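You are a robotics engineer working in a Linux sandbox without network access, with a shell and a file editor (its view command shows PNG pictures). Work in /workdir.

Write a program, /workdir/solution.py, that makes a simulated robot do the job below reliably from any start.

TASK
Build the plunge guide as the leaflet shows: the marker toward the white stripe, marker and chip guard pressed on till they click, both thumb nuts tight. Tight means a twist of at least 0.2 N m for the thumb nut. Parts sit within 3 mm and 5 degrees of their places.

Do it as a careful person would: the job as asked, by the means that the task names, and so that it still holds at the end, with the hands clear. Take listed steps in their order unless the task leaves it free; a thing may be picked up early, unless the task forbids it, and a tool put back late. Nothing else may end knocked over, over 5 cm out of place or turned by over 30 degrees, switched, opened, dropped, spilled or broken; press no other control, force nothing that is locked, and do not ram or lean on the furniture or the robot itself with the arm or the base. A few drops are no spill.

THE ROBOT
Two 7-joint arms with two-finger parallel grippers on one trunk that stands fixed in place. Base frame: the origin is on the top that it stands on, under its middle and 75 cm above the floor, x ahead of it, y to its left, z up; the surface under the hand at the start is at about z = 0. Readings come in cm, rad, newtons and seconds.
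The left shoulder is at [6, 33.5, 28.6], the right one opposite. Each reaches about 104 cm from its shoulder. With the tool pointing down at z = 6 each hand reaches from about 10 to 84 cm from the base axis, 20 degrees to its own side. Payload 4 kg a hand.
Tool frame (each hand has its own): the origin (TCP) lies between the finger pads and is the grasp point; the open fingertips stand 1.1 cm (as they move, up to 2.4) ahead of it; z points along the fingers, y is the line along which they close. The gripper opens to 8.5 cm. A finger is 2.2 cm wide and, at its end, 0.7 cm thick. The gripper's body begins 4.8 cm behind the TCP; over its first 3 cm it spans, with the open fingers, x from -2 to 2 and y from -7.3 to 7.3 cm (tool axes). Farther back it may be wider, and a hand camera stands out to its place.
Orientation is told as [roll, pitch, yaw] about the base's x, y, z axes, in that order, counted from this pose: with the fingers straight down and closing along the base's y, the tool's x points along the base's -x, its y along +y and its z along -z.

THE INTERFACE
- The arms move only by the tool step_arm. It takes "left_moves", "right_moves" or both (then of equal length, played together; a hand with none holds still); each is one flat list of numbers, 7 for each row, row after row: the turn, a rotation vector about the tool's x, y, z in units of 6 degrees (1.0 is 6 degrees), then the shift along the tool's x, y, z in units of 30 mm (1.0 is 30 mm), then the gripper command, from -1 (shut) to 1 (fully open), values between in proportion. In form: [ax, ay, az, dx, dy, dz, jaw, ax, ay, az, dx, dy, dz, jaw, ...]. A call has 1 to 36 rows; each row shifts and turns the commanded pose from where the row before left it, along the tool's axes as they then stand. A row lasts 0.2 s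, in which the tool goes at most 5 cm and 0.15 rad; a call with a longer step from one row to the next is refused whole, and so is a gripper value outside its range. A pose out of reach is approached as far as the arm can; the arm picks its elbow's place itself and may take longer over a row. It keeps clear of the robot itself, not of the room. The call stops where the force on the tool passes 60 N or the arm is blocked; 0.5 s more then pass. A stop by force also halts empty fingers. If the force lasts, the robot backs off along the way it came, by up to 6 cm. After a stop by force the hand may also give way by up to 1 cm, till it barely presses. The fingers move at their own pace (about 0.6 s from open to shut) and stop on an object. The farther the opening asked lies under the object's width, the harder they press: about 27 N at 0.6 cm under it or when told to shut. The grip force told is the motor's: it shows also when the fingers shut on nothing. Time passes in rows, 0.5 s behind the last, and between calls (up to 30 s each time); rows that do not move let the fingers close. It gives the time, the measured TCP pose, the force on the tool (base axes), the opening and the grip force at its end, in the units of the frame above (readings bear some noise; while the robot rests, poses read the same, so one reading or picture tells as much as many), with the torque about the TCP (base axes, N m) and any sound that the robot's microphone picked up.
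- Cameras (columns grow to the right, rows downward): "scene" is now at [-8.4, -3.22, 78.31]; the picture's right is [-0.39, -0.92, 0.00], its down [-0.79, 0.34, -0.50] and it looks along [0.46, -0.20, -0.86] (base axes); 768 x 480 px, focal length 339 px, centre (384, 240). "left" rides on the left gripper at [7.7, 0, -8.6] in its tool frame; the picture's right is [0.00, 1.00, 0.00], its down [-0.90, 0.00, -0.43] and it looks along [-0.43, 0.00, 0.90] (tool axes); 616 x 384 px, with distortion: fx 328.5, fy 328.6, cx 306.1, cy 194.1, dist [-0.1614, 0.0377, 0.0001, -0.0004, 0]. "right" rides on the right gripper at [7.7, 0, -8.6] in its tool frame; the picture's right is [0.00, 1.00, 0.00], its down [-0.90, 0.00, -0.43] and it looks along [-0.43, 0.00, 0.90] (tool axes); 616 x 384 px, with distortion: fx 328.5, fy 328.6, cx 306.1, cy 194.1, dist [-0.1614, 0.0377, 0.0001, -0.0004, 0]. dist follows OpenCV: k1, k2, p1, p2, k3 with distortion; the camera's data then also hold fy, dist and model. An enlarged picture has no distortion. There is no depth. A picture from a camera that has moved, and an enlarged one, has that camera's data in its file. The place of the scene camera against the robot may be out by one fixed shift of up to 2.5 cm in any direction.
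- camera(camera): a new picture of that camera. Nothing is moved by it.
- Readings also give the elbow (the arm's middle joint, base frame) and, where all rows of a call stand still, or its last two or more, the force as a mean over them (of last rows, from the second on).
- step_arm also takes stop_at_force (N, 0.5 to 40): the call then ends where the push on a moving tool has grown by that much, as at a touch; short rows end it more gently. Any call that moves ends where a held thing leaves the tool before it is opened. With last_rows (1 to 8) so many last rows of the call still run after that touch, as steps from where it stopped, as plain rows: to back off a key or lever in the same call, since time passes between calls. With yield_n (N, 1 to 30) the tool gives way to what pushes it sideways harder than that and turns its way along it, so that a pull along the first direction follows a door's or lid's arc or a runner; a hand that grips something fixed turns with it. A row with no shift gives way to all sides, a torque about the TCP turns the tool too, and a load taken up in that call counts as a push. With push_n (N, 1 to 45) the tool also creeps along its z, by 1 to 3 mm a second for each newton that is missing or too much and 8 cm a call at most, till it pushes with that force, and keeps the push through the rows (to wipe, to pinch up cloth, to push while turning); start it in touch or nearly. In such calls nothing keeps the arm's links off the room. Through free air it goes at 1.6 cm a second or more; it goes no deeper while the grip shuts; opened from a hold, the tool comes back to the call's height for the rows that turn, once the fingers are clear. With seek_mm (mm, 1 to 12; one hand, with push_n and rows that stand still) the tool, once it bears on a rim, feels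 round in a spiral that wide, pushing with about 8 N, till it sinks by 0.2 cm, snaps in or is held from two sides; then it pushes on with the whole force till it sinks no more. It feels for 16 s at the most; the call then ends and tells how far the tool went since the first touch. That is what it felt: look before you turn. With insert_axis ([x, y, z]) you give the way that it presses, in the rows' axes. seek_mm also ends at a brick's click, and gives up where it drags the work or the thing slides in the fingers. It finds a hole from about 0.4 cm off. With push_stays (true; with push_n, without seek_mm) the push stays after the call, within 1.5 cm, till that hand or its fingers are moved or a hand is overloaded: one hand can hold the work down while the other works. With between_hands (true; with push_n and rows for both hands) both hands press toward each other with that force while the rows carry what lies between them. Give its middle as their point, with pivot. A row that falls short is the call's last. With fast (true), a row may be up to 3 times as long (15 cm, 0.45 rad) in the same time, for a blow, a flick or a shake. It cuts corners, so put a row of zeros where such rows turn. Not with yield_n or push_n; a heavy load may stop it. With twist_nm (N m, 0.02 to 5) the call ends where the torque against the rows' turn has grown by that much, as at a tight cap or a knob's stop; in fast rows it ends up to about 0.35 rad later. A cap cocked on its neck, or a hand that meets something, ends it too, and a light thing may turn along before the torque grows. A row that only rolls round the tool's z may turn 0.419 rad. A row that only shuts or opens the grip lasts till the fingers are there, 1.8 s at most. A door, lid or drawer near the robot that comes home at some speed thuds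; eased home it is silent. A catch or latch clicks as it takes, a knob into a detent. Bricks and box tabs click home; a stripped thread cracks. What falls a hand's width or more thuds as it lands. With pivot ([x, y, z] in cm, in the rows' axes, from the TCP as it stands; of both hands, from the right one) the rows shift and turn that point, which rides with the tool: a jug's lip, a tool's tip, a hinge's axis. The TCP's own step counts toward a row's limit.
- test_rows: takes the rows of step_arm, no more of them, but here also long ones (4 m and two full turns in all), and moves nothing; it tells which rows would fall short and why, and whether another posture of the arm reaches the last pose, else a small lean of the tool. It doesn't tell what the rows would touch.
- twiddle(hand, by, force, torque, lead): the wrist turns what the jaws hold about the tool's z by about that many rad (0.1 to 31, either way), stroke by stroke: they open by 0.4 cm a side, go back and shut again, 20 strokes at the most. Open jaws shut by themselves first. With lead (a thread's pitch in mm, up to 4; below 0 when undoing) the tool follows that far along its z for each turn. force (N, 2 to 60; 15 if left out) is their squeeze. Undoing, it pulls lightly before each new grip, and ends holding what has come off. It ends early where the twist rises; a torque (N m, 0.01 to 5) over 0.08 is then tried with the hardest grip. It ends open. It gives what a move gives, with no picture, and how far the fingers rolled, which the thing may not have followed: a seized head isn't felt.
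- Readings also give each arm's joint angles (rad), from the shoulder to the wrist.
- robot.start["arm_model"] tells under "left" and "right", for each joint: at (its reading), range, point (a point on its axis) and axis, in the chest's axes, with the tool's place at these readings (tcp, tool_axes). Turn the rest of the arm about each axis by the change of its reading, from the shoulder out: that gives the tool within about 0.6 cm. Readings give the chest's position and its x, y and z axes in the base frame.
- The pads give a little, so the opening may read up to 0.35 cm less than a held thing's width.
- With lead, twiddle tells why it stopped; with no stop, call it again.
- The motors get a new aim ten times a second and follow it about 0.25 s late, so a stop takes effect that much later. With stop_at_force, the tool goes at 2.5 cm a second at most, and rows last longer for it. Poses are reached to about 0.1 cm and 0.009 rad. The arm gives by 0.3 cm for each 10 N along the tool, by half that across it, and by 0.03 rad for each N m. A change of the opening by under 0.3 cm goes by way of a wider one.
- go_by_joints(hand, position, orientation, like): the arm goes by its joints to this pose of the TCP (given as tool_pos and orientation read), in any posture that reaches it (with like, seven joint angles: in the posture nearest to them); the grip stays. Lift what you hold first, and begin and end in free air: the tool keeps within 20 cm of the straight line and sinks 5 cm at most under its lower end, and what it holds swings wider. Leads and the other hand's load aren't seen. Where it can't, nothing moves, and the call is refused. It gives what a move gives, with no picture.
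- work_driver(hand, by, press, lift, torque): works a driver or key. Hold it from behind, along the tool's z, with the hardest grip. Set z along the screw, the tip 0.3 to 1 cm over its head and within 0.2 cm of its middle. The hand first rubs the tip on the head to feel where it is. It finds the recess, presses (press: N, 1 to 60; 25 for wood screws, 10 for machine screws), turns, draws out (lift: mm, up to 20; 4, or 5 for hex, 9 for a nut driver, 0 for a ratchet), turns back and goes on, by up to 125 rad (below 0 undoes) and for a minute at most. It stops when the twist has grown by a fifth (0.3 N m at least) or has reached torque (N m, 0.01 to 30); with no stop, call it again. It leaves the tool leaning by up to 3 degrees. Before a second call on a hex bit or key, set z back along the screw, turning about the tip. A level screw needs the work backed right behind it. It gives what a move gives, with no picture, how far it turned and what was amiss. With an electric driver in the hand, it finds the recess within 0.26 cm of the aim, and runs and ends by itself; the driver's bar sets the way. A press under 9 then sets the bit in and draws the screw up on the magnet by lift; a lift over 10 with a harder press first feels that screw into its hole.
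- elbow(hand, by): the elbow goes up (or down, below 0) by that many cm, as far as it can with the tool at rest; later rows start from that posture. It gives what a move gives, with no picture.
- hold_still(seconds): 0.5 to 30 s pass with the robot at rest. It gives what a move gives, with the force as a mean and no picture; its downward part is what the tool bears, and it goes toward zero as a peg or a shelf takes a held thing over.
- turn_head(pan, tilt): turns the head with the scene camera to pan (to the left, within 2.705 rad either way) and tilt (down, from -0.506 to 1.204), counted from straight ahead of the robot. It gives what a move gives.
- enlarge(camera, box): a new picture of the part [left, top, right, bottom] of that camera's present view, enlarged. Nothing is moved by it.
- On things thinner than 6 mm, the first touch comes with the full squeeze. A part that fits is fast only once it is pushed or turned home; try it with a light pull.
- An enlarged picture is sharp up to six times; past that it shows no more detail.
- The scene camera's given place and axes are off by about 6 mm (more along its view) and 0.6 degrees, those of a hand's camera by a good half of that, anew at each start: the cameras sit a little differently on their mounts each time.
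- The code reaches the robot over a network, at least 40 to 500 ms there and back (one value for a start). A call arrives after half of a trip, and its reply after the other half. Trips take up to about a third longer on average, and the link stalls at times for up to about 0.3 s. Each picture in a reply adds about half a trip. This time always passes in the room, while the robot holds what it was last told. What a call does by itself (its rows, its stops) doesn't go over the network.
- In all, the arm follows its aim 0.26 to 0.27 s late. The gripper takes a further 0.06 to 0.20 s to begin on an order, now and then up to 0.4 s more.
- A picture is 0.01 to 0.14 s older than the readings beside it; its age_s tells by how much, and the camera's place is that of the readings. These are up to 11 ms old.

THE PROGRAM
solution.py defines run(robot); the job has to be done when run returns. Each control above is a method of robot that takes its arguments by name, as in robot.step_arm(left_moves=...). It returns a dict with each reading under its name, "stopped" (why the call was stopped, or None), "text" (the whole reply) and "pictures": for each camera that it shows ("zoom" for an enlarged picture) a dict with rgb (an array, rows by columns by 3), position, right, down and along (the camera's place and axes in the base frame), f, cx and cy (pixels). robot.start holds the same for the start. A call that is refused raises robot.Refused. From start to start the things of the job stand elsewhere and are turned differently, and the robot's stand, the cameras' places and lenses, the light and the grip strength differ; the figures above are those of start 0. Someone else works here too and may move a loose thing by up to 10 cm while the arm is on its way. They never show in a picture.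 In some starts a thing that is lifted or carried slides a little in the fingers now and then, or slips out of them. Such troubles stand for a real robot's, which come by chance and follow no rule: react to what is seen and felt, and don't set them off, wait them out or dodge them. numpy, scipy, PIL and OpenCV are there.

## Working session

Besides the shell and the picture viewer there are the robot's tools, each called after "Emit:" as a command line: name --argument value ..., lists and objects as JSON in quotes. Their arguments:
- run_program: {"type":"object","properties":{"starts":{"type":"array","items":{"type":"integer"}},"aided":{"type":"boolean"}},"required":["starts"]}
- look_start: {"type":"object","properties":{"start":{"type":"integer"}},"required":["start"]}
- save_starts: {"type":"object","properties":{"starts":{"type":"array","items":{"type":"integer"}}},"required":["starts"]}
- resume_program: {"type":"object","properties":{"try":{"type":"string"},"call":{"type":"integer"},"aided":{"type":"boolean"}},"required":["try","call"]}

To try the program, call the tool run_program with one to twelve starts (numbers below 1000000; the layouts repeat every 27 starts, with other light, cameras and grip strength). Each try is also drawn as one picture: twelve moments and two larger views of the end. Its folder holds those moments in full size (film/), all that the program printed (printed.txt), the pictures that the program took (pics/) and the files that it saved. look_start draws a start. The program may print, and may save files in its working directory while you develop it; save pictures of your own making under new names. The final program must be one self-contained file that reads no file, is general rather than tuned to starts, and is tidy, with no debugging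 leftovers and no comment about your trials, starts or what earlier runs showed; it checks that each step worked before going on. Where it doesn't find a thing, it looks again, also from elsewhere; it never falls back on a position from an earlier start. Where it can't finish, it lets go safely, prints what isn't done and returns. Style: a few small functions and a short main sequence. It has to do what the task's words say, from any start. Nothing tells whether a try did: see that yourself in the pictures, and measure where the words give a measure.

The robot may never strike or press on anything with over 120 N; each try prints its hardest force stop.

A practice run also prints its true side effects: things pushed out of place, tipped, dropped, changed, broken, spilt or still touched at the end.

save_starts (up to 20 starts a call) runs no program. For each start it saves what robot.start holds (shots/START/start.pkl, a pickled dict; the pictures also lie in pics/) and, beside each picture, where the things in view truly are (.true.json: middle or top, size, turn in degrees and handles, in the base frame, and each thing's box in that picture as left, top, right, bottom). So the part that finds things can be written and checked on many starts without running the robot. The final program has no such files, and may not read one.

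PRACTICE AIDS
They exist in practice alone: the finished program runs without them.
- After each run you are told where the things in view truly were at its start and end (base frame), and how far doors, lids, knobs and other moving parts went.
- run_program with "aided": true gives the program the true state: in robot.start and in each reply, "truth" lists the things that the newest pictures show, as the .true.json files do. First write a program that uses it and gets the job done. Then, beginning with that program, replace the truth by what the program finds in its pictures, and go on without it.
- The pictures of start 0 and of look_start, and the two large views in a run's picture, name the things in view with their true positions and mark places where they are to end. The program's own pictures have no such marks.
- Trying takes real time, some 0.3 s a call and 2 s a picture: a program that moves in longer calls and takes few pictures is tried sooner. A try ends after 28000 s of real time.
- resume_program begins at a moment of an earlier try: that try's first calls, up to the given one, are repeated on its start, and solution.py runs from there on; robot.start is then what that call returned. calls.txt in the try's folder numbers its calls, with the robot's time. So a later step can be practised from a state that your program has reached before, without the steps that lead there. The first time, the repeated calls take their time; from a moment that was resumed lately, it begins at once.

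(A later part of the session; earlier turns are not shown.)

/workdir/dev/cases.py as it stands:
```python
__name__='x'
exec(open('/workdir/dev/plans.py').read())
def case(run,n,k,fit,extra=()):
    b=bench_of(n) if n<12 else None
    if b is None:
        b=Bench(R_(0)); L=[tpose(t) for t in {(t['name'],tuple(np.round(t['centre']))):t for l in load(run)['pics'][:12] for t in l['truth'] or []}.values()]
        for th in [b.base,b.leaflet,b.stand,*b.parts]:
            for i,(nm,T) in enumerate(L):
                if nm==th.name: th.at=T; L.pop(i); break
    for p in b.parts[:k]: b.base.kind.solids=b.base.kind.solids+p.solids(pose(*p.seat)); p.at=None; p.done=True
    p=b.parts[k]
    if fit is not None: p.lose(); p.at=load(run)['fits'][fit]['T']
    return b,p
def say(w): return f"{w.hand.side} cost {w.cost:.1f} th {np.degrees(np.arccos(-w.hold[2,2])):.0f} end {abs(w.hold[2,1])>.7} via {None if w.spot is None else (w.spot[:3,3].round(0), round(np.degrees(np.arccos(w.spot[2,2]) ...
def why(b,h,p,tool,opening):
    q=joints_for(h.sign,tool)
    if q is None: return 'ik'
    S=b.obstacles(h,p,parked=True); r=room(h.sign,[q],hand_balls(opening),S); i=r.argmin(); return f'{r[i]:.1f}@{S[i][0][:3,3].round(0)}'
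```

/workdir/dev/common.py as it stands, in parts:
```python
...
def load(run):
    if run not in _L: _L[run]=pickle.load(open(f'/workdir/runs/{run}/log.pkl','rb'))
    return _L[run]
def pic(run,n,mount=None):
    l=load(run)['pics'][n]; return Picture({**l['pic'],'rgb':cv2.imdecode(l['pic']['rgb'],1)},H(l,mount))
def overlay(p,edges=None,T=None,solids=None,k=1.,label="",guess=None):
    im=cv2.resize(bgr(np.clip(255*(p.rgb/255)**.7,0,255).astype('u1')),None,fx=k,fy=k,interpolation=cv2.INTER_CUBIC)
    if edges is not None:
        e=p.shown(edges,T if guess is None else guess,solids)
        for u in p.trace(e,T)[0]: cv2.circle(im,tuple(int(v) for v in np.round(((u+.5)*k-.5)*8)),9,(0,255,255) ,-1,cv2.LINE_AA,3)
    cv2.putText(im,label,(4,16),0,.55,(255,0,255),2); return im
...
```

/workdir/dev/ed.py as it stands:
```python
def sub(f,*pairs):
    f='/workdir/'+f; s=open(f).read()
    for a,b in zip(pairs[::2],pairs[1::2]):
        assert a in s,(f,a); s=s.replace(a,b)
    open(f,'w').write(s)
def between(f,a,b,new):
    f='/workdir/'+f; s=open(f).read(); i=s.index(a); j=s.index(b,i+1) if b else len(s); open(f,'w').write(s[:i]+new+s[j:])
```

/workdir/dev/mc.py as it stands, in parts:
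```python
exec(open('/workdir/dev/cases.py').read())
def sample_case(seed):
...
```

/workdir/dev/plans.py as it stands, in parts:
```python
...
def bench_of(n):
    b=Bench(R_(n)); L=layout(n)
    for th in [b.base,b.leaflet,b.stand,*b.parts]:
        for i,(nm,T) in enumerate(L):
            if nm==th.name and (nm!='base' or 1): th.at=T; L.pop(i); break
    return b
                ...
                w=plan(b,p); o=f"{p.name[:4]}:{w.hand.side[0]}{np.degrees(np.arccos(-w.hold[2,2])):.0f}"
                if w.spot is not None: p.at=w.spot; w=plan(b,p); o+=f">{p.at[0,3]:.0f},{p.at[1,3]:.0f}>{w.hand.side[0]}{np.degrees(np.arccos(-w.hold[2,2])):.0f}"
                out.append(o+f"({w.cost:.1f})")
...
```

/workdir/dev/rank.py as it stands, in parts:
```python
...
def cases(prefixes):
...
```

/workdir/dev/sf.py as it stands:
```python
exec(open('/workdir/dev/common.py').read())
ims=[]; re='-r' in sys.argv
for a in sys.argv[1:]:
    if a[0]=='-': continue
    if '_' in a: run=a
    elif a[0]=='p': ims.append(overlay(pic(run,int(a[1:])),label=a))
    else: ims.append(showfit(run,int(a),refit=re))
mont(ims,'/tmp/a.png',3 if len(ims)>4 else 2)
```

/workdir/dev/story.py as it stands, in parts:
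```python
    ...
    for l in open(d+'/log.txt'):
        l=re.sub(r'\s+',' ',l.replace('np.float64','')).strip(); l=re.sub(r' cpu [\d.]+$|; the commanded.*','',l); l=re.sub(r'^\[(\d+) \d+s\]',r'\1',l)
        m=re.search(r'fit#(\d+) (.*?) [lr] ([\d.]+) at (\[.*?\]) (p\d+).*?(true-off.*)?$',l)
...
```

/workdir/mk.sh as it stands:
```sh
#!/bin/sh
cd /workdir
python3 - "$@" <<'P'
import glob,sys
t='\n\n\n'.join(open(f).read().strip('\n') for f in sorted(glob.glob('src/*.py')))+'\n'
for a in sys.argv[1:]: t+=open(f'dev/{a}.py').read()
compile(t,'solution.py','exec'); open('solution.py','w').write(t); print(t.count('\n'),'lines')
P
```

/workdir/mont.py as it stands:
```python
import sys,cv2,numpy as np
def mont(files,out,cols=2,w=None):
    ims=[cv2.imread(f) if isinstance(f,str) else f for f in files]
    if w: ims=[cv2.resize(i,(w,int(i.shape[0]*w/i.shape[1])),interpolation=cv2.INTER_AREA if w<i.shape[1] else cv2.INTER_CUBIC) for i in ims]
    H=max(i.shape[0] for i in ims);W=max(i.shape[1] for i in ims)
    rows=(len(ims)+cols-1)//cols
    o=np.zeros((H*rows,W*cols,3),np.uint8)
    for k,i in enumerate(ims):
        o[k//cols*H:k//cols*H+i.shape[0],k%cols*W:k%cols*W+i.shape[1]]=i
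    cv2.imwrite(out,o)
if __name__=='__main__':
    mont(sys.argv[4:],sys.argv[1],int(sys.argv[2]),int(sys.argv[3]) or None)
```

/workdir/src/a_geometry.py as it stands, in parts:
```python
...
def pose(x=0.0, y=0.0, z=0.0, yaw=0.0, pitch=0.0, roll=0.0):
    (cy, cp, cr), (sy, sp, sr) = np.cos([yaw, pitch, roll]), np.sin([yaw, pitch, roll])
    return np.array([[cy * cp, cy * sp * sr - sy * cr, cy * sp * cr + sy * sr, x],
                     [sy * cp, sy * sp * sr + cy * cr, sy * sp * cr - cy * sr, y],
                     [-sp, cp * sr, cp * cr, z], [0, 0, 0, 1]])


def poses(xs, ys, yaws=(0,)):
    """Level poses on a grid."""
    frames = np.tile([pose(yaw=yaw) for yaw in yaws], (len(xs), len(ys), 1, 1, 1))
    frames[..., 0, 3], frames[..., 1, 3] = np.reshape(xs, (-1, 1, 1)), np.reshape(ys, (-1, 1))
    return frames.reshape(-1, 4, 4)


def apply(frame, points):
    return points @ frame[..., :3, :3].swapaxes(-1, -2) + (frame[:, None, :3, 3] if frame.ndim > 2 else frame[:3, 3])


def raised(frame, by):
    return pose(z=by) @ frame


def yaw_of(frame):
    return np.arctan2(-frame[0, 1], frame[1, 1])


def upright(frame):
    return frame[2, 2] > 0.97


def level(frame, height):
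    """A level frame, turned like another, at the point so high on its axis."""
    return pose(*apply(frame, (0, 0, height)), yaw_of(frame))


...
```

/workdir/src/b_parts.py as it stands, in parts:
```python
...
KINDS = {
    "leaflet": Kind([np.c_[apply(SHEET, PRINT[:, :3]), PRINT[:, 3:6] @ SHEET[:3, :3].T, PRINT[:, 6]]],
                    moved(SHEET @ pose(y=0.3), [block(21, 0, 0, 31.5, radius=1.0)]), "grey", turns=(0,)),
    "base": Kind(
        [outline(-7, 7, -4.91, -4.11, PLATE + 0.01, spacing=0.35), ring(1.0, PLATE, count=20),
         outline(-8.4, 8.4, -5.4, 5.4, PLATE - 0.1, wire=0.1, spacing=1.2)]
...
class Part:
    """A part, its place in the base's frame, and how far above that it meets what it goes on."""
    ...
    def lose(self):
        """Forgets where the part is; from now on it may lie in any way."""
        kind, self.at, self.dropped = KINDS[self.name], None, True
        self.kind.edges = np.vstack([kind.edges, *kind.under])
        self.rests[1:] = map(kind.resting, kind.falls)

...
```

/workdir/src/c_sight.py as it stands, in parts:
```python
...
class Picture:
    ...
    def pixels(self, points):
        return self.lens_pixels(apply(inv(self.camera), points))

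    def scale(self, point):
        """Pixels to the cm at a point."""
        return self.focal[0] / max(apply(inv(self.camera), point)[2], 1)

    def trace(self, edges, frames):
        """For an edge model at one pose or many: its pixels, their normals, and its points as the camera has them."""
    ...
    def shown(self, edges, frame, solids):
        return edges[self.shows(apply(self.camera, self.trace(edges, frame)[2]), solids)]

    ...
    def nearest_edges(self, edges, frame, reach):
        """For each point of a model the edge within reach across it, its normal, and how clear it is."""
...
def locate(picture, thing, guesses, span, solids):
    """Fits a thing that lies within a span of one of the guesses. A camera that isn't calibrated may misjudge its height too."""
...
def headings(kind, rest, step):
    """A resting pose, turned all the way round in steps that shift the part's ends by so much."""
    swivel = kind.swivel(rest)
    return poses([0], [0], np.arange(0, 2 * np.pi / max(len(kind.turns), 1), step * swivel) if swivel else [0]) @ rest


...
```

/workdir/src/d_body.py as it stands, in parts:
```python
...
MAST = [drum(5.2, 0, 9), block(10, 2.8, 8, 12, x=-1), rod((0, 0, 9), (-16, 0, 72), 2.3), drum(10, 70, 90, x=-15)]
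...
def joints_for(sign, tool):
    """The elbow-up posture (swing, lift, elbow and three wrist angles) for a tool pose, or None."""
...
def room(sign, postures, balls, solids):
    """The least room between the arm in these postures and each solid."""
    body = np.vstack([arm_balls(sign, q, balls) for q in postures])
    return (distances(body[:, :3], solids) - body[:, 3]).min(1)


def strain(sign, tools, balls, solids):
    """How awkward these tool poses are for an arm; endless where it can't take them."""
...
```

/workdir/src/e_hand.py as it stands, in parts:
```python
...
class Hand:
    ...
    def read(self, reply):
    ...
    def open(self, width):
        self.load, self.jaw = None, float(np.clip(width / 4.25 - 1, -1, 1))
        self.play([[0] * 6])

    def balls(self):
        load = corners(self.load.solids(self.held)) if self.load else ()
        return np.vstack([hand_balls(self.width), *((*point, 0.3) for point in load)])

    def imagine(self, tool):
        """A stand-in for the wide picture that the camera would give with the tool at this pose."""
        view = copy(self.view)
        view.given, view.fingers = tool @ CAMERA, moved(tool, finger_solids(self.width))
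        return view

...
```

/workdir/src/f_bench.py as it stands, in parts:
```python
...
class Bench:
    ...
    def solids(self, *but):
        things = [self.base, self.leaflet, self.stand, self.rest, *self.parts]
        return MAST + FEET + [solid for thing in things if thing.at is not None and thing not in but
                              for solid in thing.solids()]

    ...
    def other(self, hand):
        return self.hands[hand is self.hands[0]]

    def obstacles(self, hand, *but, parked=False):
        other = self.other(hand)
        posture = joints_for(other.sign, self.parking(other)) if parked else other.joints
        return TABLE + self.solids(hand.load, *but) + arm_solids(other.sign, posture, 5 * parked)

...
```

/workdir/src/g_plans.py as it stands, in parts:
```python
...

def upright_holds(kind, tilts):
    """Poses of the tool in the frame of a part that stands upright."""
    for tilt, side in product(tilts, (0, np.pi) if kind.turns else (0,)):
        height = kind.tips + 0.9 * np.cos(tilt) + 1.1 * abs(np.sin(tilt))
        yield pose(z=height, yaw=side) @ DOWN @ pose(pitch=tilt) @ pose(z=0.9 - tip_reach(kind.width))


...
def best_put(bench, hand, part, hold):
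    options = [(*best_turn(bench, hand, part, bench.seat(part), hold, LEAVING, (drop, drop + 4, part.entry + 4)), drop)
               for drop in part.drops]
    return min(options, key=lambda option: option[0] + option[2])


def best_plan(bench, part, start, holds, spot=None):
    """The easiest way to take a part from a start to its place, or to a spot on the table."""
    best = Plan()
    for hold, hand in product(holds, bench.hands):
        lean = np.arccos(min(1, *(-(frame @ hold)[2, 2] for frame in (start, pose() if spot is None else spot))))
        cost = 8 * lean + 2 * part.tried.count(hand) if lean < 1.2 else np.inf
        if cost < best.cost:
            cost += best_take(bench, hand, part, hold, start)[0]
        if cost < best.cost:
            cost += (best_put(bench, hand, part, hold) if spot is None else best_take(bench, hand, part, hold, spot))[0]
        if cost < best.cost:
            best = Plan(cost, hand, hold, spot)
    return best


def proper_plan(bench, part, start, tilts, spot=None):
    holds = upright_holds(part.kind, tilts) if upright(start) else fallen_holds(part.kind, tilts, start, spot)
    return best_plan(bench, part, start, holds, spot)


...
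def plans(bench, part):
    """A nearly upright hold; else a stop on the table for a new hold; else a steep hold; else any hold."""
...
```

View /tmp/a.png

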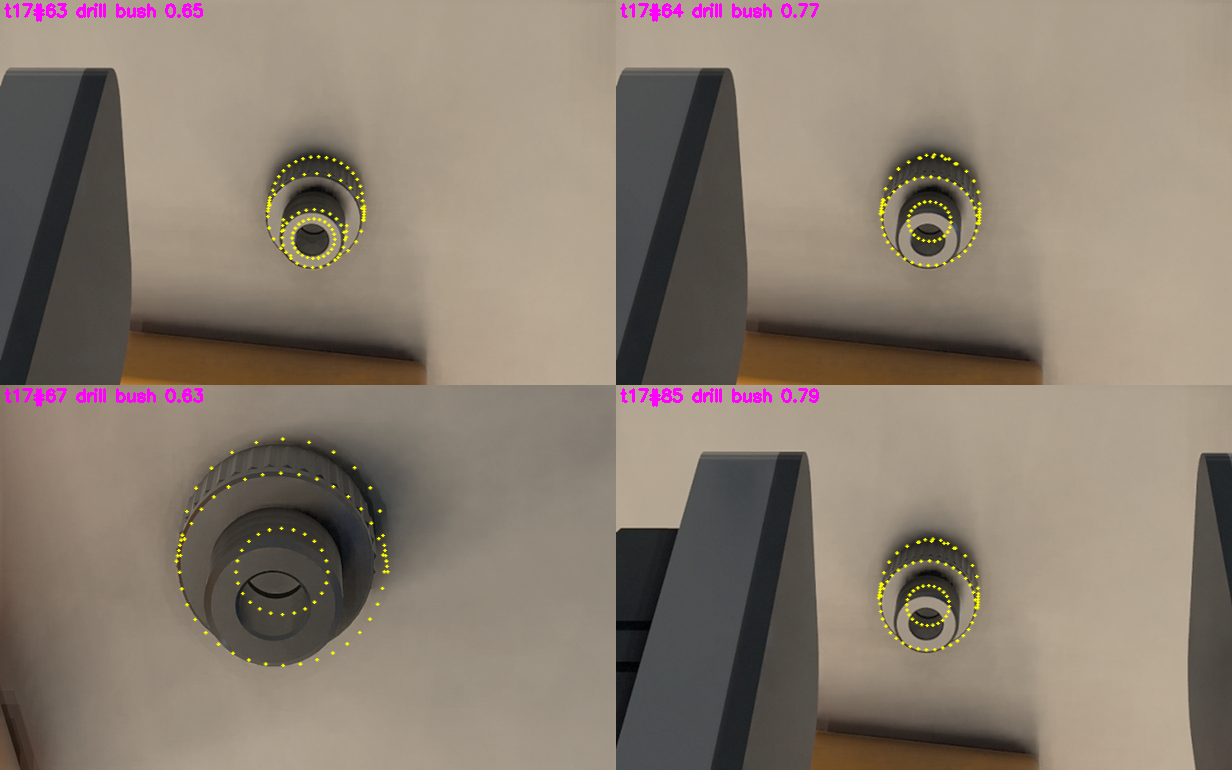

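Emit:
save_starts --starts '[12,13,14,15,16,17,18,19,20,21,22,23,24,25,26]'

```text
shots/12: start.pkl, pics/000_scene.true.json, pics/000_right.true.json, pics/000_left.true.json
shots/13: start.pkl, pics/000_scene.true.json, pics/000_right.true.json, pics/000_left.true.json
shots/14: start.pkl, pics/000_scene.true.json, pics/000_right.true.json, pics/000_left.true.json
shots/15: start.pkl, pics/000_scene.true.json, pics/000_right.true.json, pics/000_left.true.json
shots/16: start.pkl, pics/000_scene.true.json, pics/000_right.true.json, pics/000_left.true.json
shots/17: start.pkl, pics/000_scene.true.json, pics/000_right.true.json, pics/000_left.true.json
shots/18: start.pkl, pics/000_scene.true.json, pics/000_right.true.json, pics/000_left.true.json
shots/19: start.pkl, pics/000_scene.true.json, pics/000_right.true.json, pics/000_left.true.json
shots/20: start.pkl, pics/000_scene.true.json, pics/000_right.true.json, pics/000_left.true.json
shots/21: start.pkl, pics/000_scene.true.json, pics/000_right.true.json, pics/000_left.true.json
shots/22: start.pkl, pics/000_scene.true.json, pics/000_right.true.json, pics/000_left.true.json
shots/23: start.pkl, pics/000_scene.true.json, pics/000_right.true.json, pics/000_left.true.json
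shots/24: start.pkl, pics/000_scene.true.json, pics/000_right.true.json, pics/000_left.true.json
shots/25: start.pkl, pics/000_scene.true.json, pics/000_right.true.json, pics/000_left.true.json
shots/26: start.pkl, pics/000_scene.true.json, pics/000_right.true.json, pics/000_left.true.json
```

```bash
cd /workdir && cat > /tmp/e.py <<'E'
exec(open('/workdir/dev/ed.py').read())
sub('src/g_plans.py','''def upright_holds(kind, tilts):
    """Poses of the tool in the frame of a part that stands upright."""
    for tilt, side in product(tilts, (0, np.pi) if kind.turns else (0,)):
        height = kind.tips + 0.9 * np.cos(tilt) + 1.1 * abs(np.sin(tilt))
        yield pose(z=height, yaw=side) @''','''def upright_holds(kind, tilts, end):
    """Poses of the tool in the frame of a part that stands upright. A bar that ends on the table may be held off its middle."""
    offsets = (0, 2, -2, 4, -4, 5.5, -5.5) if kind.turns and end is not None else (0,)
    for offset, tilt, side in product(offsets, tilts, (0, np.pi) if kind.turns else (0,)):
        height = kind.tips + 0.9 * np.cos(tilt) + 1.1 * abs(np.sin(tilt))
        yield pose(offset, z=height, yaw=side) @''',
'''    holds = upright_holds(part.kind, tilts) if upright(start)''','''    holds = upright_holds(part.kind, tilts, spot) if upright(start)''',
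'cost = 8 * lean + 2 * part.tried.count(hand) if','cost = 8 * lean + norm(hold[:2, 3]) + 2 * part.tried.count(hand) if')
sub('dev/cases.py','b=bench_of(n) if n<12 else None','b=bench_of(n)')
sub('dev/plans.py','''o+=f">{p.at[0,3]:.0f}''','''o+=f"@{w0.hold[0,3]:.0f}>{p.at[0,3]:.0f}''','p.at=w.spot; w=plan','w0=w; p.at=w.spot; w=plan')
E
python3 /tmp/e.py; ./mk.sh; cat > /tmp/t.py <<'E'
exec(open('/workdir/dev/common.py').read())
run='018_start17'; D=load(run)
for i in (64,67,85):
    f=D['fits'][i]; p=pic(run,f['pics'][0],f['mount']); part=Part('drill bush'); part.lose(); g=f['guess']
    place=pose(*level(g,1.4)[:2,3],0,yaw_of(g))
    for rest in part.rests:
        T,s=locate(p,part,place@headings(part.kind,rest,1.2),1.0,MAST); print(i,round(np.degrees(np.arccos(T[2,2]))),T[:3,3],round(s,2))
E
python3 /tmp/t.py
```

```text
1296 lines
64 0 [20.043 -1.743  0.   ] 0.77
64 90 [18.448 -1.622  1.35 ] 0.47
64 180 [19.535 -1.735  2.8  ] 0.65
64 72 [20.566 -2.785  0.845] 0.59
67 0 [19.802 -1.302  0.   ] 0.63
67 90 [20.972 -2.26   1.35 ] 0.49
67 180 [19.554 -1.705  2.8  ] 0.65
67 72 [18.833 -3.139  0.845] 0.5
85 0 [20.286 -1.81   0.   ] 0.79
85 90 [18.692 -1.525  1.35 ] 0.46
85 180 [19.707 -1.713  2.8  ] 0.75
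85 72 [21.05  -0.926  0.845] 0.62
```

```bash
cd /workdir && cat > /tmp/t.py <<'E'
exec(open('/workdir/dev/common.py').read())
run='018_start17'; D=load(run); ims=[]
for i in (67,64):
    f=D['fits'][i]; p=pic(run,f['pics'][0],f['mount']); part=Part('drill bush'); part.lose(); g=f['guess']
    place=pose(*level(g,1.4)[:2,3],0,yaw_of(g))
    T,s=locate(p,part,place@headings(part.kind,part.rests[2],1.2),1.0,MAST)
    k=2 if i==67 else 4; im=overlay(p,part.kind.edges,T,part.solids(T),k,str(s)); c=(p.pixels(apply(T,np.array([[0,0,1.4]])))[0]*k).astype(int); ims.append(im[max(c[1]-300,0):c[1]+300,c[0]-300:c[0]+300])
    sc=p.scale(T[:3,3]); print('scale',sc)
    for G in list(KINDS['drill bush'].groups)+list(part.kind.under):
        e=p.shown(G,T,part.solids(T))
        if len(e):
            found,n,clear=p.nearest_edges(e,T,max(0.1*sc,1.5)); miss=((p.trace(e,T)[0]-found)*n).sum(1)/sc; print(len(e),'/',len(G),'z',G[0,2],'clear',clear.mean().round(2),'miss',miss.mean().round(3),miss.std().round(3))
cv2.imwrite('/tmp/a.png',np.hstack([cv2.resize(i,(600,600)) for i in ims]))
E
python3 /tmp/t.py
```

```text
scale 77.66581494461266
16 / 36 z 2.8 clear 1.0 miss -0.02 0.022
12 / 12 z 1.6 clear 1.0 miss 0.006 0.019
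22 / 24 z 1.42 clear 1.0 miss -0.005 0.031
6 / 6 z 0.3 clear 1.0 miss 0.014 0.015
24 / 24 z 0.0 clear 1.0 miss 0.01 0.045
24 / 24 z 0.0 clear 1.0 miss 0.092 0.008
scale 36.42212097684523
18 / 36 z 2.8 clear 1.0 miss 0.007 0.064
12 / 12 z 1.6 clear 1.0 miss 0.003 0.041
21 / 24 z 1.42 clear 1.0 miss 0.014 0.033
6 / 6 z 0.3 clear 1.0 miss -0.042 0.001
24 / 24 z 0.0 clear 1.0 miss 0.028 0.036
24 / 24 z 0.0 clear 1.0 miss 0.05 0.097
```

View /tmp/a.png

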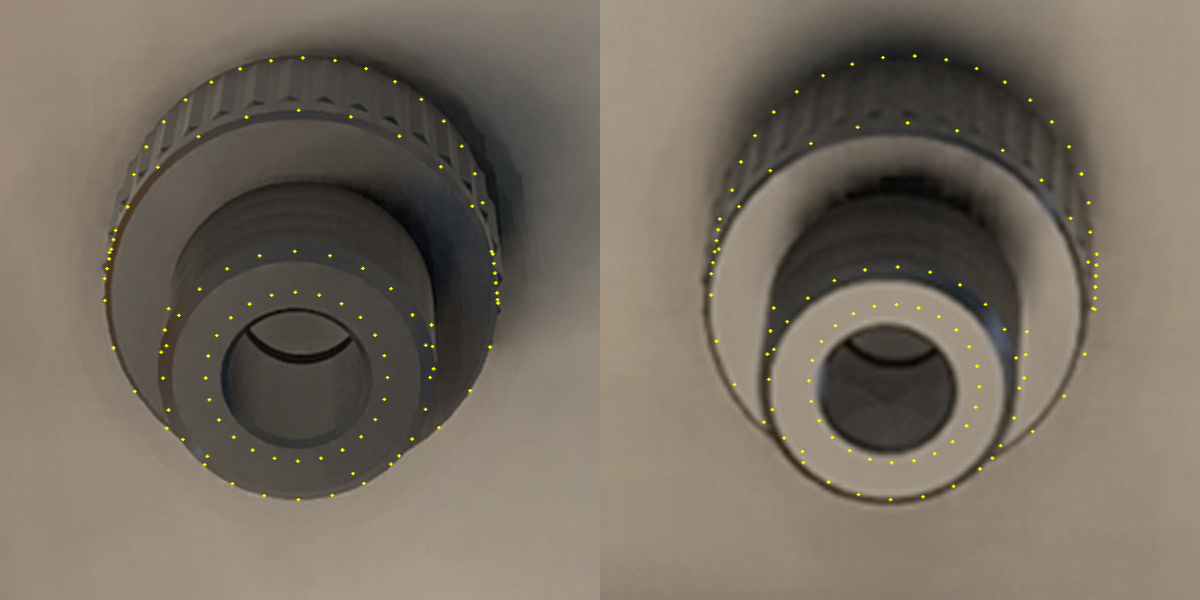

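```bash
cd /workdir && cat > dev/under.py <<'E'
exec(open('/workdir/dev/common.py').read())
# under.py RUNPREFIX...: near pictures of fallen parts, refitted, with each edge group's miss
ims=[]; seen={}
for pre in sys.argv[1:]:
  if '=' in pre: continue
  for d in sorted(glob.glob(f'/workdir/runs/{pre}*/log.pkl')):
    run=d.split('/')[-2]; D=load(run)
    for i,f in enumerate(D['fits']):
        if f['name'] not in KINDS and f['name']!='?': continue
        T=f['T']; ang=round(np.degrees(np.arccos(np.clip(T[2,2],-1,1)))/10)*10
        if ang<20 or f['share']<.6 or T[2,3]>6 or f['name']=='?' or D['pics'][f['pics'][0]]['at'][2,3]<7 or D['pics'][f['pics'][0]]['at'][2,3]>20: continue
        if os.environ.get('P') and f['name'] not in os.environ['P'].split(','): continue
        key=(f['name'],ang); seen[key]=seen.get(key,0)+1
        if seen[key]>int(os.environ.get('N',1)): continue
        p=pic(run,f['pics'][0],f['mount']); part=Part(f['name']); part.lose(); T,s=locate(p,part,[T],0.3,MAST); sc=p.scale(T[:3,3]); out=[]
        for G in list(KINDS[f['name']].groups)+list(part.kind.under):
            e=p.shown(G,T,part.solids(T))
            if len(e)>2:
                found,n,clear=p.nearest_edges(e,T,max(0.1*sc,1.5)); miss=((p.trace(e,T)[0]-found)*n).sum(1)/sc
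                out.append(f"r{np.hypot(*G[0,:2])+abs(G[0,6]):.2f}z{G[0,2]:.1f}:{len(e)} {np.median(miss):+.2f}~{miss.std():.2f}"+(f" c{clear.mean():.1f}" if clear.mean()<.85 else ''))
        print(run,i,key,round(s,2),round(sc),' | '.join(out))
        k=min(420/(sc*(part.kind.height+2.2)),3); im=overlay(p,part.kind.edges,T,part.solids(T),k); c=(p.pixels(apply(T,np.array([[0,0,part.kind.height/2]])))[0]*k).astype(int)
        im=cv2.getRectSubPix(im,(400,400),tuple(map(float,c))); cv2.putText(im,f'{key} {s:.2f}',(4,16),0,.55,(255,0,255),2); ims.append(im)
mont(ims,'/tmp/a.png',4)
E
python3 dev/under.py 013 015_start12 018
```

```text
013_start13 84 ('drill bush', 180) 0.73 68 r1.30z2.8:17 -0.00~0.02 | r1.36z1.6:12 +0.01~0.02 | r1.34z1.4:19 +0.01~0.03 | r0.89z0.3:6 -0.00~0.01 | r0.86z0.0:24 +0.01~0.05 | r0.58z0.0:24 +0.09~0.04
013_start13 89 ('drill bush', 90) 0.93 91 r1.30z2.8:36 +0.01~0.02 | r0.58z2.8:24 +0.00~0.02 | r1.36z1.6:12 +0.01~0.02 | r1.34z1.4:13 +0.02~0.02 | r0.89z0.3:6 -0.01~0.00 | r0.86z0.0:15 -0.01~0.03 | r0.58z0.0:11 -0.04~0.05
013_start13 141 ('spring', 90) 0.75 90 r1.15z5.2:19 -0.03~0.04 | r1.15z5.2:24 -0.00~0.05 | r1.15z0.3:19 +0.00~0.03 | r1.12z0.5:28 +0.00~0.04 | r1.15z0.3:12 -0.00~0.02
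013_start2 52 ('drill bush', 70) 0.93 90 r1.30z2.8:19 -0.01~0.01 | r1.36z1.6:12 -0.01~0.03 | r1.34z1.4:19 +0.02~0.03 | r0.89z0.3:6 +0.01~0.00 | r0.86z0.0:24 +0.02~0.02 | r0.58z0.0:24 -0.00~0.03
018_start19 150 ('bearing', 180) 0.82 71 r1.55z2.4:13 +0.02~0.02 | r1.59z1.4:4 -0.01~0.01 | r1.58z1.2:24 +0.01~0.03 | r1.17z0.0:36 +0.01~0.03 | r0.63z0.0:20 +0.08~0.04 | r1.20z0.2:8 +0.02~0.01
018_start19 155 ('bearing', 90) 0.83 91 r1.55z2.4:36 -0.00~0.03 | r1.28z2.4:36 -0.00~0.00 | r0.80z2.4:24 -0.00~0.00 | r0.63z2.4:20 -0.00~0.00 | r1.59z1.4:8 -0.00~0.01 c0.7 | r1.58z1.2:13 -0.02~0.04 | r1.17z0.0:20 +0.00~0.07 c0.7 | r1.20z0.2:8 +0.01~0.04 c0.7
```

View /tmp/a.png

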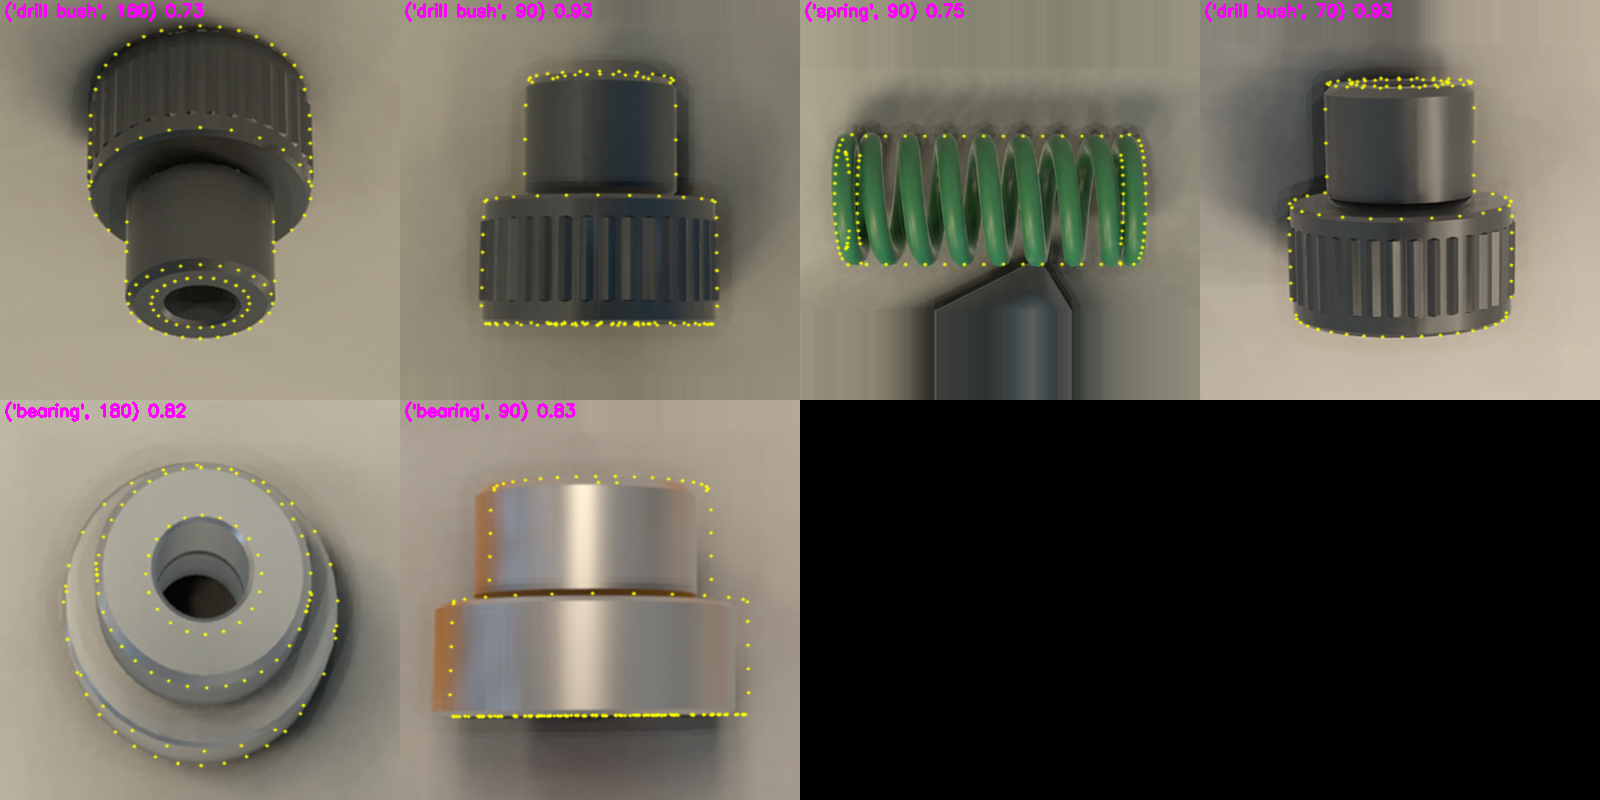

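```bash
cd /workdir && python3 dev/plans.py 21 26 11; grep -E "calibrate|base . 0\.[6-9]|base . 1|TROUBLE|^\[(27[0-9]|28[0-9]|29[0-9]|30[0-9]|31[0-9]|32[0-5]) " runs/018_start19/log.txt | sed 's/  */ /g; s/; the commanded.*//' | cut -c1-150 | head -70
```

```text
21 [24.2 10.6] dril:r0(2.5) chip:r0(1.2) spri:r0(1.3) spri:l0(1.6) carr:r10@-6>16,43>r20(5.1) mark:r0(1.4) bear:r10(5.7) spin:l0(0.0) brid:l0(0.1) thum:l0(2.2) thum:l0(2.0)
26 [23.   7.7] dril:r0(2.5) chip:r0(1.2) spri:r0(1.3) spri:r0(1.3) carr:l0@-4>38,28>r0(0.0) mark:l10(2.9) bear:r20(8.3) spin:l0(0.6) brid:l0(0.1) thum:l0(2.1) thum:l0(2.0)
11 [  7.4 -17.6] dril:l0(2.4) chip:l0(2.3) spri:NONE spri:l20(4.1) carr:r40@3>30,0>l10(1.9) mark:r20(5.4) bear:l0(3.6) spin:r10(2.3) brid:r40@-1>30,0>l10(3.3) thum:l0(2.0) thum:NONE
[9 25s] fit#0 base r 0.89 at [21.28 18.97 -0.24] p0 d [0.1 0.07 0.22] [ 0.1 -0.2 0.3] 
[16 47s] fit#1 base l 0.91 at [20.75 19.23 -0.26] p0 d [-0.1 0.07 0.33] [-0.1 0. 0.3] 
[16 47s] fit#2 base l 0.89 at [20.95 19.73 -0.32] p0 d [-0.05 -0.08 -0.32] [ 0. -0.1 0.3] 
[16 47s] fit#3 base l 0.88 at [21.47 19.58 -0.31] p0 d [ 0.02 -0.03 -0.31] [-0.2 -0.4 0.2] 
[16 47s] fit#4 base l 0.92 at [21.15 19.36 0.04] p0 d [ 0. -0.01 0.04] [-0.2 -0.1 -0. ] 
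[16 47s] fit#5 base l 0.89 at [21.12 19.37 -0.06] p0 d [-0.01 -0.03 -0.06] [-0.1 -0. -0. ] 
[16 47s] fit#6 base l 0.87 at [21.14 19.33 -0.04] p0 d [ 0.03 -0.02 -0.04] [-0.2 -0.2 -0.1] 
[17 55s] calibrate left done (array([ 0.05, -0.31, -0.46]), array([-0.003, 0.002, 0.001])) cpu 3.8
[23 72s] fit#7 base r 0.92 at [21.01 19.88 0.02] p0 d [-0.08 -0.06 0.02] [-0.5 0.1 -0.3] 
[23 72s] fit#8 base r 0.86 at [21.6 19.35 -0.53] p0 d [-0.03 0.03 0.05] [-0.1 -0.2 -0.2] 
[23 72s] fit#9 base r 0.92 at [21.42 18.84 0.07] p0 d [-0.04 0.04 0.07] [ 0.1 -0.1 0.5] 
[23 72s] fit#10 base r 0.92 at [21.07 19.34 0.15] p0 d [-0.04 -0.05 0.15] [-0.5 -0.1 -0.1] 
[23 72s] fit#11 base r 0.88 at [21.13 19.39 0.13] p0 d [-0.09 0.02 0.13] [-0.2 0.2 -0.1] 
[23 72s] fit#12 base r 0.91 at [21.18 19.33 0.21] p0 d [-0.02 0.06 0.21] [ 0.1 0.1 -0.1] 
[24 81s] calibrate right done (array([-0.46, 0.08, 0.11]), array([-0.005, -0.001, 0. ])) cpu 4.1
[29 89s] fit#13 base l 0.78 at [21.11 19.15 0. ] p0 d [0.03 0.01 0. ] [0. 0. 0.4] 
[67 153s] take right drill bush TROUBLE the fingers missed the drill bush
[75 166s] fit#32 base r 0.86 at [21.04 19.33 0. ] p0 d [-0.04 0.04 0. ] [0. 0. 0.4] 
[88 204s] put right TROUBLE the drill bush slipped out
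[96 216s] fit#42 base r 0.86 at [21.03 19.33 0. ] p0 d [-0. -0.01 0. ] [ 0. 0. -0.] 
[128 299s] fit#57 base r 0.93 at [21.13 19.37 0. ] p0 d [0.03 0.01 0. ] [ 0. 0. -0.] 
[173 384s] fit#69 base r 0.91 at [21.08 19.36 0. ] p0 d [ 0. -0.05 0. ] [0. 0. 0.1] 
[204 437s] fit#76 base l 0.93 at [21.16 19.38 0. ] p0 d [-0.01 -0.02 0. ] [0. 0. 0.2] 
[230 485s] fit#83 base r 0.92 at [21.12 19.38 0. ] p0 d [-0. -0.04 0. ] [ 0. 0. -0.4] 
[256 529s] fit#90 base r 0.97 at [21.11 19.33 0. ] p0 d [ 0. -0.02 0. ] [0. 0. 0.] 
[270 552s] fit#93 carriage r 0.76 at [21.14 19.36 7.41] p0 d [-0.03 0.03 0.11] [0. 0. 0.] 
[270 552s] inspect right carriage done w 4.91 q [ 1.3 0.6 0.1 1.3 -0. 1.3 -0.4] cpu 0.4
[270 552s] plan marker done right 20 cost 4.2 via None cpu 0.3
[274 560s] fit#94 marker r 0.96 at [ 19.92 -26. 0. ] p0 d [-0. 0.03 0. ] [0. 0. 0.] 
[279 567s] fit#95 marker r 0.96 at [ 19.87 -26.06 0. ] p0 d [0.01 0.03 0. ] [0. 0. 0.] 
[279 567s] fit#96 marker r 0.98 at [ 19.88 -26.06 0.01] p0 d [-0. 0. 0.01] [ 0.1 -0.1 0. ] 
[279 567s] take right marker done w 1.87 q [ 0.5 0.6 0. 2.4 -0. 0.5 -0. ] cpu 0.3
[283 576s] fit#97 base r 0.86 at [21.09 19.37 0. ] p0 d [ 0.01 -0.01 0. ] [0. 0. 0.1] 
[285 579s] fit#98 marker r 0.42 at [16.66 18.74 12.37] p1 d [-0.2 -0.01 -0.01] [-0. 0.5 -0. ] 
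[285 579s] fit#99 marker r 0.93 at [16.75 18.75 13.32] p5 d [-0.32 -0.01 0.34] [-0. -4.8 0. ] 
[285 579s] SLID [-0.12 -0. 0.95] [-0. -4.8 0. ]
[289 587s] > step_arm stopped in row 9 (right hand): F
[290 589s] press right done 8 z 11.96 cpu 0.0
[291 591s] press right done 14 z 11.89 cpu 0.0
[292 592s] press right done 20 z 11.84 cpu 0.0
[292 592s] click_on right done False off [-0.27 0.25 0.53] (0,) cpu 0.0
[295 596s] fit#100 base r 0.91 at [21.12 19.36 0. ] p0 d [ 0.01 -0.03 0. ] [ 0. 0. -0.] 
[297 599s] fit#101 marker r 0.94 at [17.18 18.64 12.63] p6 d [ 0.13 -0. 0.26] [-0. -6.6 0. ] 
[297 599s] fit#102 marker r 0.93 at [17.17 18.64 12.66] p7 d [-0.03 -0.01 0.09] [-0. -2.7 0. ] 
[297 599s] SLID [ 0.13 -0. 0.26] [-0. -6.6 0. ]
[304 610s] > step_arm stopped in row 8 (right hand): F
[305 611s] press right done 8 z 11.77 cpu 0.0
[306 613s] press right done 14 z 11.75 cpu 0.0
[307 615s] press right done 20 z 11.71 cpu 0.0
[307 615s] click_on right done False off [0. 0.26 0.64] (0,) cpu 0.0
[310 619s] fit#103 base r 0.89 at [21.12 19.36 0. ] p0 d [-0. -0. 0.] [ 0. 0. -0.] 
[312 622s] fit#104 marker r 0.93 at [16.87 18.61 12.59] p2 d [ 0.01 -0.04 0.09] [-0.2 -2. -0. ] 
[312 622s] fit#105 marker r 0.94 at [16.88 18.61 12.58] p1 d [-0.09 -0.04 0.15] [-0.3 -1.9 -0. ] 
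[312 622s] SLID [ 0.01 -0.04 0.09] [-0.2 -2. -0. ]
[319 632s] > step_arm stopped in row 8 (right hand): F
[320 634s] press right done 8 z 11.74 cpu 0.0
[321 636s] press right done 14 z 11.60 cpu 0.0
[322 638s] > step_arm heard: snap
[322 638s] press right done 20 z 10.97 cpu 0.0
[322 638s] click_on right done True off [ 0.24 0.07 -0.02] (0,) cpu 0.0
[325 643s] put right done w 2.73 q [ 1.3 0.6 0.3 1.4 -0.3 1.2 -1.7] cpu 2.7
[337 666s] put left TROUBLE the bearing slipped out
[345 678s] fit#110 base l 0.74 at [21.18 19.2 0. ] p0 d [-0.06 0.04 0. ] [0. 0. 0.3] 
[346 678s] fit#111 base r 0.87 at [21.05 19.34 0. ] p0 d [0.02 0.01 0. ] [ 0. 0. -0.1] 
[356 715s] take right bearing TROUBLE the bearing isn't where it was
[364 728s] fit#127 base r 0.87 at [21.07 19.33 0. ] p0 d [0.01 0.01 0. ] [0. 0. 0.] 
[423 882s] fit#163 base r 0.92 at [21.12 19.36 0. ] p0 d [0.02 0.01 0. ] [ 0. 0. -0.1] 
[449 928s] fit#170 base l 0.80 at [21.08 19.44 0. ] p0 d [0.01 0.02 0. ] [0. 0. 0.3] 
[475 978s] put right TROUBLE the base isn't where it was
[491 1004s] fit#180 base l 0.74 at [21.2 19.21 0. ] p0 d [-0.05 0. 0. ] [0. 0. 0.2] 
```

```bash
cd /workdir && for d in runs/015_* runs/018_*; do echo -n "${d##*start}: "; sed -n '/plan drill/,$p' $d/log.txt | grep -E "fit#[0-9]+ base" | awk '{printf "%s ", $6}' | cut -c1-120; echo; done; grep -E "^\[475" runs/018_start19/log.txt | head -2
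```

```text
0: 0.91 0.83 0.90 0.92 0.96 0.94 0.93 0.91 0.85 0.89 0.88 

1: 0.97 0.87 0.87 0.86 0.93 0.95 0.98 0.89 0.86 0.85 0.82 

10: 0.96 0.88 0.93 0.93 0.91 0.93 0.92 0.99 0.92 0.82 0.88 0.89 

12: 0.93 0.87 0.87 0.93 0.90 0.93 0.81 0.83 0.81 0.86 0.82 0.76 0.76 0.78 0.86 0.79 0.73 0.76 0.76 0.81 0.81 

2: 0.96 0.90 0.89 0.94 0.90 0.89 0.92 0.91 0.88 0.89 0.85 0.87 0.88 

3: 0.93 0.79 0.80 0.89 0.84 0.88 0.92 0.92 0.89 0.85 0.90 0.94 0.84 0.83 

4: 0.94 0.86 0.95 0.87 0.96 0.91 0.84 0.93 0.76 0.90 0.89 0.93 

5: 0.98 0.89 0.92 0.93 0.91 0.95 0.75 0.92 0.92 0.80 0.89 

6: 0.87 0.84 0.87 0.88 0.99 0.94 0.87 0.82 0.93 0.79 0.87 

7: 0.83 0.85 0.88 0.84 0.88 0.93 0.88 0.84 0.76 0.83 0.81 

8: 0.96 0.84 0.87 0.90 0.93 0.93 0.84 0.92 0.87 0.86 0.86 0.85 0.85 0.85 0.85 0.88 0.84 

9: 0.89 0.87 0.84 0.87 0.90 0.89 0.85 0.89 0.84 0.93 0.88 

17: 0.86 0.83 0.85 0.82 0.85 0.82 0.86 0.86 

18: 0.90 0.99 0.89 0.85 0.88 0.95 0.84 0.75 0.96 0.79 0.78 0.82 

19: 0.86 0.86 0.93 0.91 0.93 0.92 0.97 0.86 0.91 0.89 0.74 0.87 0.87 0.92 0.80 0.57 0.74 0.88 0.76 0.75 0.90 

20: 0.96 0.92 0.81 0.98 0.88 0.94 0.86 0.90 0.93 0.88 0.92 

21: 0.92 0.86 0.89 0.92 0.81 0.82 0.81 0.88 0.83 0.88 0.83 0.82 0.89 

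22: 0.92 0.84 0.93 0.92 0.93 0.90 0.89 0.83 0.66 0.95 0.98 

23: 0.98 0.87 0.88 0.90 0.94 0.95 0.85 0.96 0.89 0.80 0.84 

24: 0.93 0.83 0.86 0.88 0.82 0.87 0.88 0.86 0.90 0.86 0.89 0.63 0.88 0.86 

25: 0.87 0.94 0.93 0.86 0.99 0.98 0.95 0.83 0.90 0.71 0.96 0.92 

26: 0.93 0.87 0.84 0.92 0.84 0.85 0.84 0.89 0.91 0.91 0.90 0.85 0.84 

[475 978s]   fit#177 base r 0.57 at [21.1  19.34  0.  ] p0 d [0.   0.05 0.  ] [ 0.   0.  -0.2] 
[475 978s] put right TROUBLE the base isn't where it was
```

```bash
cd /workdir && a=$(grep -E "base . 0.66" runs/018_start22/log.txt | sed 's/.*fit#\([0-9]*\).*/\1/'); b=$(grep -E "base . 0.63" runs/018_start24/log.txt | sed 's/.*fit#\([0-9]*\).*/\1/'); c=$(grep -E "base . 0.71" runs/018_start25/log.txt | sed 's/.*fit#\([0-9]*\).*/\1/'); python3 dev/sf.py 018_start19 177 018_start22 $a 018_start24 $b 018_start25 $c
```

```text
(no output)
```

View /tmp/a.png

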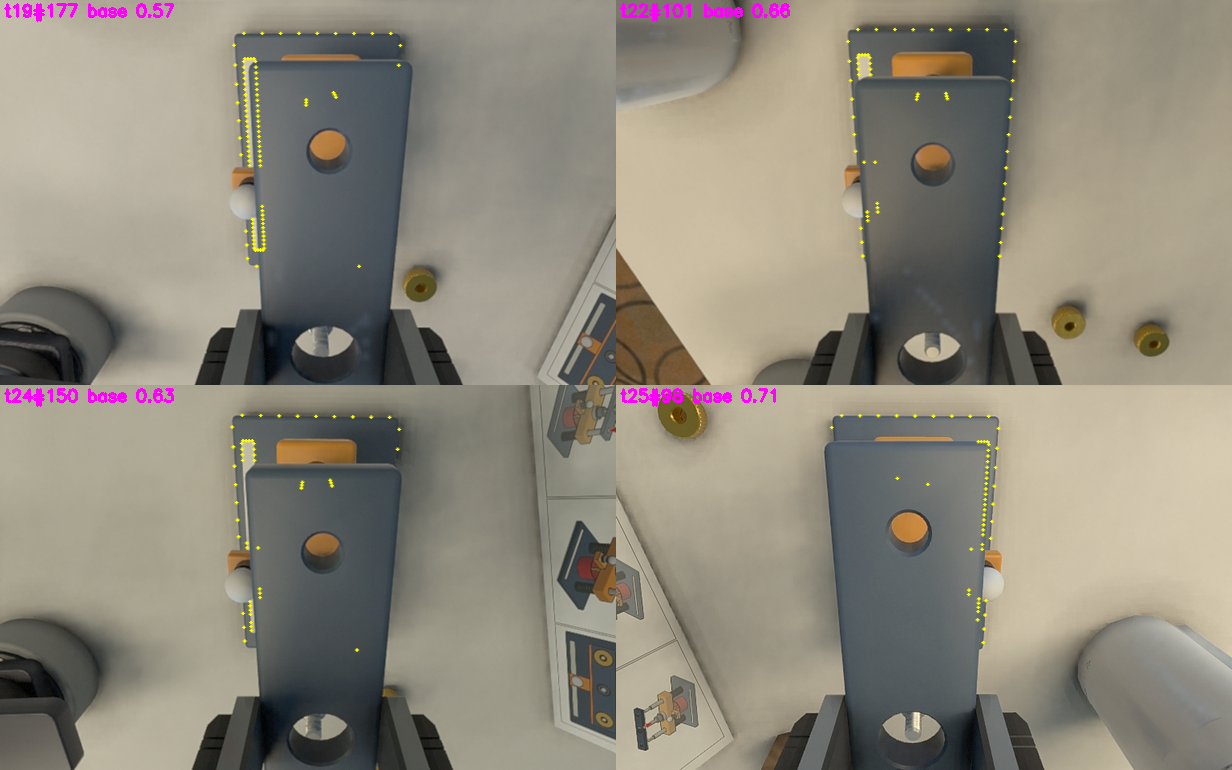

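```bash
cd /workdir && cat > /tmp/t.py <<'E'
exec(open('/workdir/dev/cases.py').read())
b,p=case(None,22,8,None); D=load('018_start22'); f=D['fits'][101]; l=D['pics'][f['pics'][0]]; h=b.hands[l['side']=='right']; o=b.other(h)
r=D['calls'][l['call']-2][2]; h.read(r); o.read(r); print(h.side,h.at[:3,3],h.joints,o.at[:3,3])
f0=D['fits'][100]; h.load=p; h.held=inv(D['pics'][f0['pics'][0]]['at'])@f0['T']; p.at=h.at@h.held
_,seat,drop=best_put(b,h,p,inv(h.held))
above=raised(seat,p.entry+3)@inv(h.held); near=raised(above,max(26-above[2,3],0)); print(near[:3,3])
hand=h; solids,balls,edges=b.obstacles(h),h.balls(),b.base.kind.edges[::2]
for shift in pose(yaw=yaw_of(near))@poses((-16,-8,0,8,16),(-9,0,9)):
    view=pose(*shift[:3,3])@near; hiding=b.solids(p)+p.solids(view@h.held)
    seen=len(h.imagine(view).shown(edges,b.base.at,hiding))/len(edges); q=joints_for(h.sign,view)
    print(view[:3,3].round(),round(seen,2),round(strain(h.sign,[view],balls,solids),1), 'ik' if q is None else room(h.sign,[q],balls,solids).min().round(1))
E
python3 /tmp/t.py
```

```text
right [19.73 18.98 25.98] [ 1.295  0.583  0.028  1.206 -0.017  1.356  0.073] [39.98 50.02 50.05]
[19.768 18.983 26.   ]
[16. 37. 26.] 0.15 inf ik
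[25. 34. 26.] 0.1 inf ik
[33. 31. 26.] 0.22 inf ik
[14. 29. 26.] 0.2 inf -5.2
[22. 27. 26.] 0.16 0.0 2.6
[31. 24. 26.] 0.27 0.0 7.5
[11. 22. 26.] 0.36 inf -1.7
[20. 19. 26.] 0.24 0.0 5.3
[28. 16. 26.] 0.32 0.0 7.9
[ 9. 14. 26.] 0.26 0.0 4.3
[17. 11. 26.] 0.17 0.0 6.4
[26.  9. 26.] 0.16 0.0 8.7
[ 6.  7. 26.] 0.16 0.0 3.0
[15.  4. 26.] 0.15 0.0 6.7
[23.  1. 26.] 0.09 0.0 9.5
```

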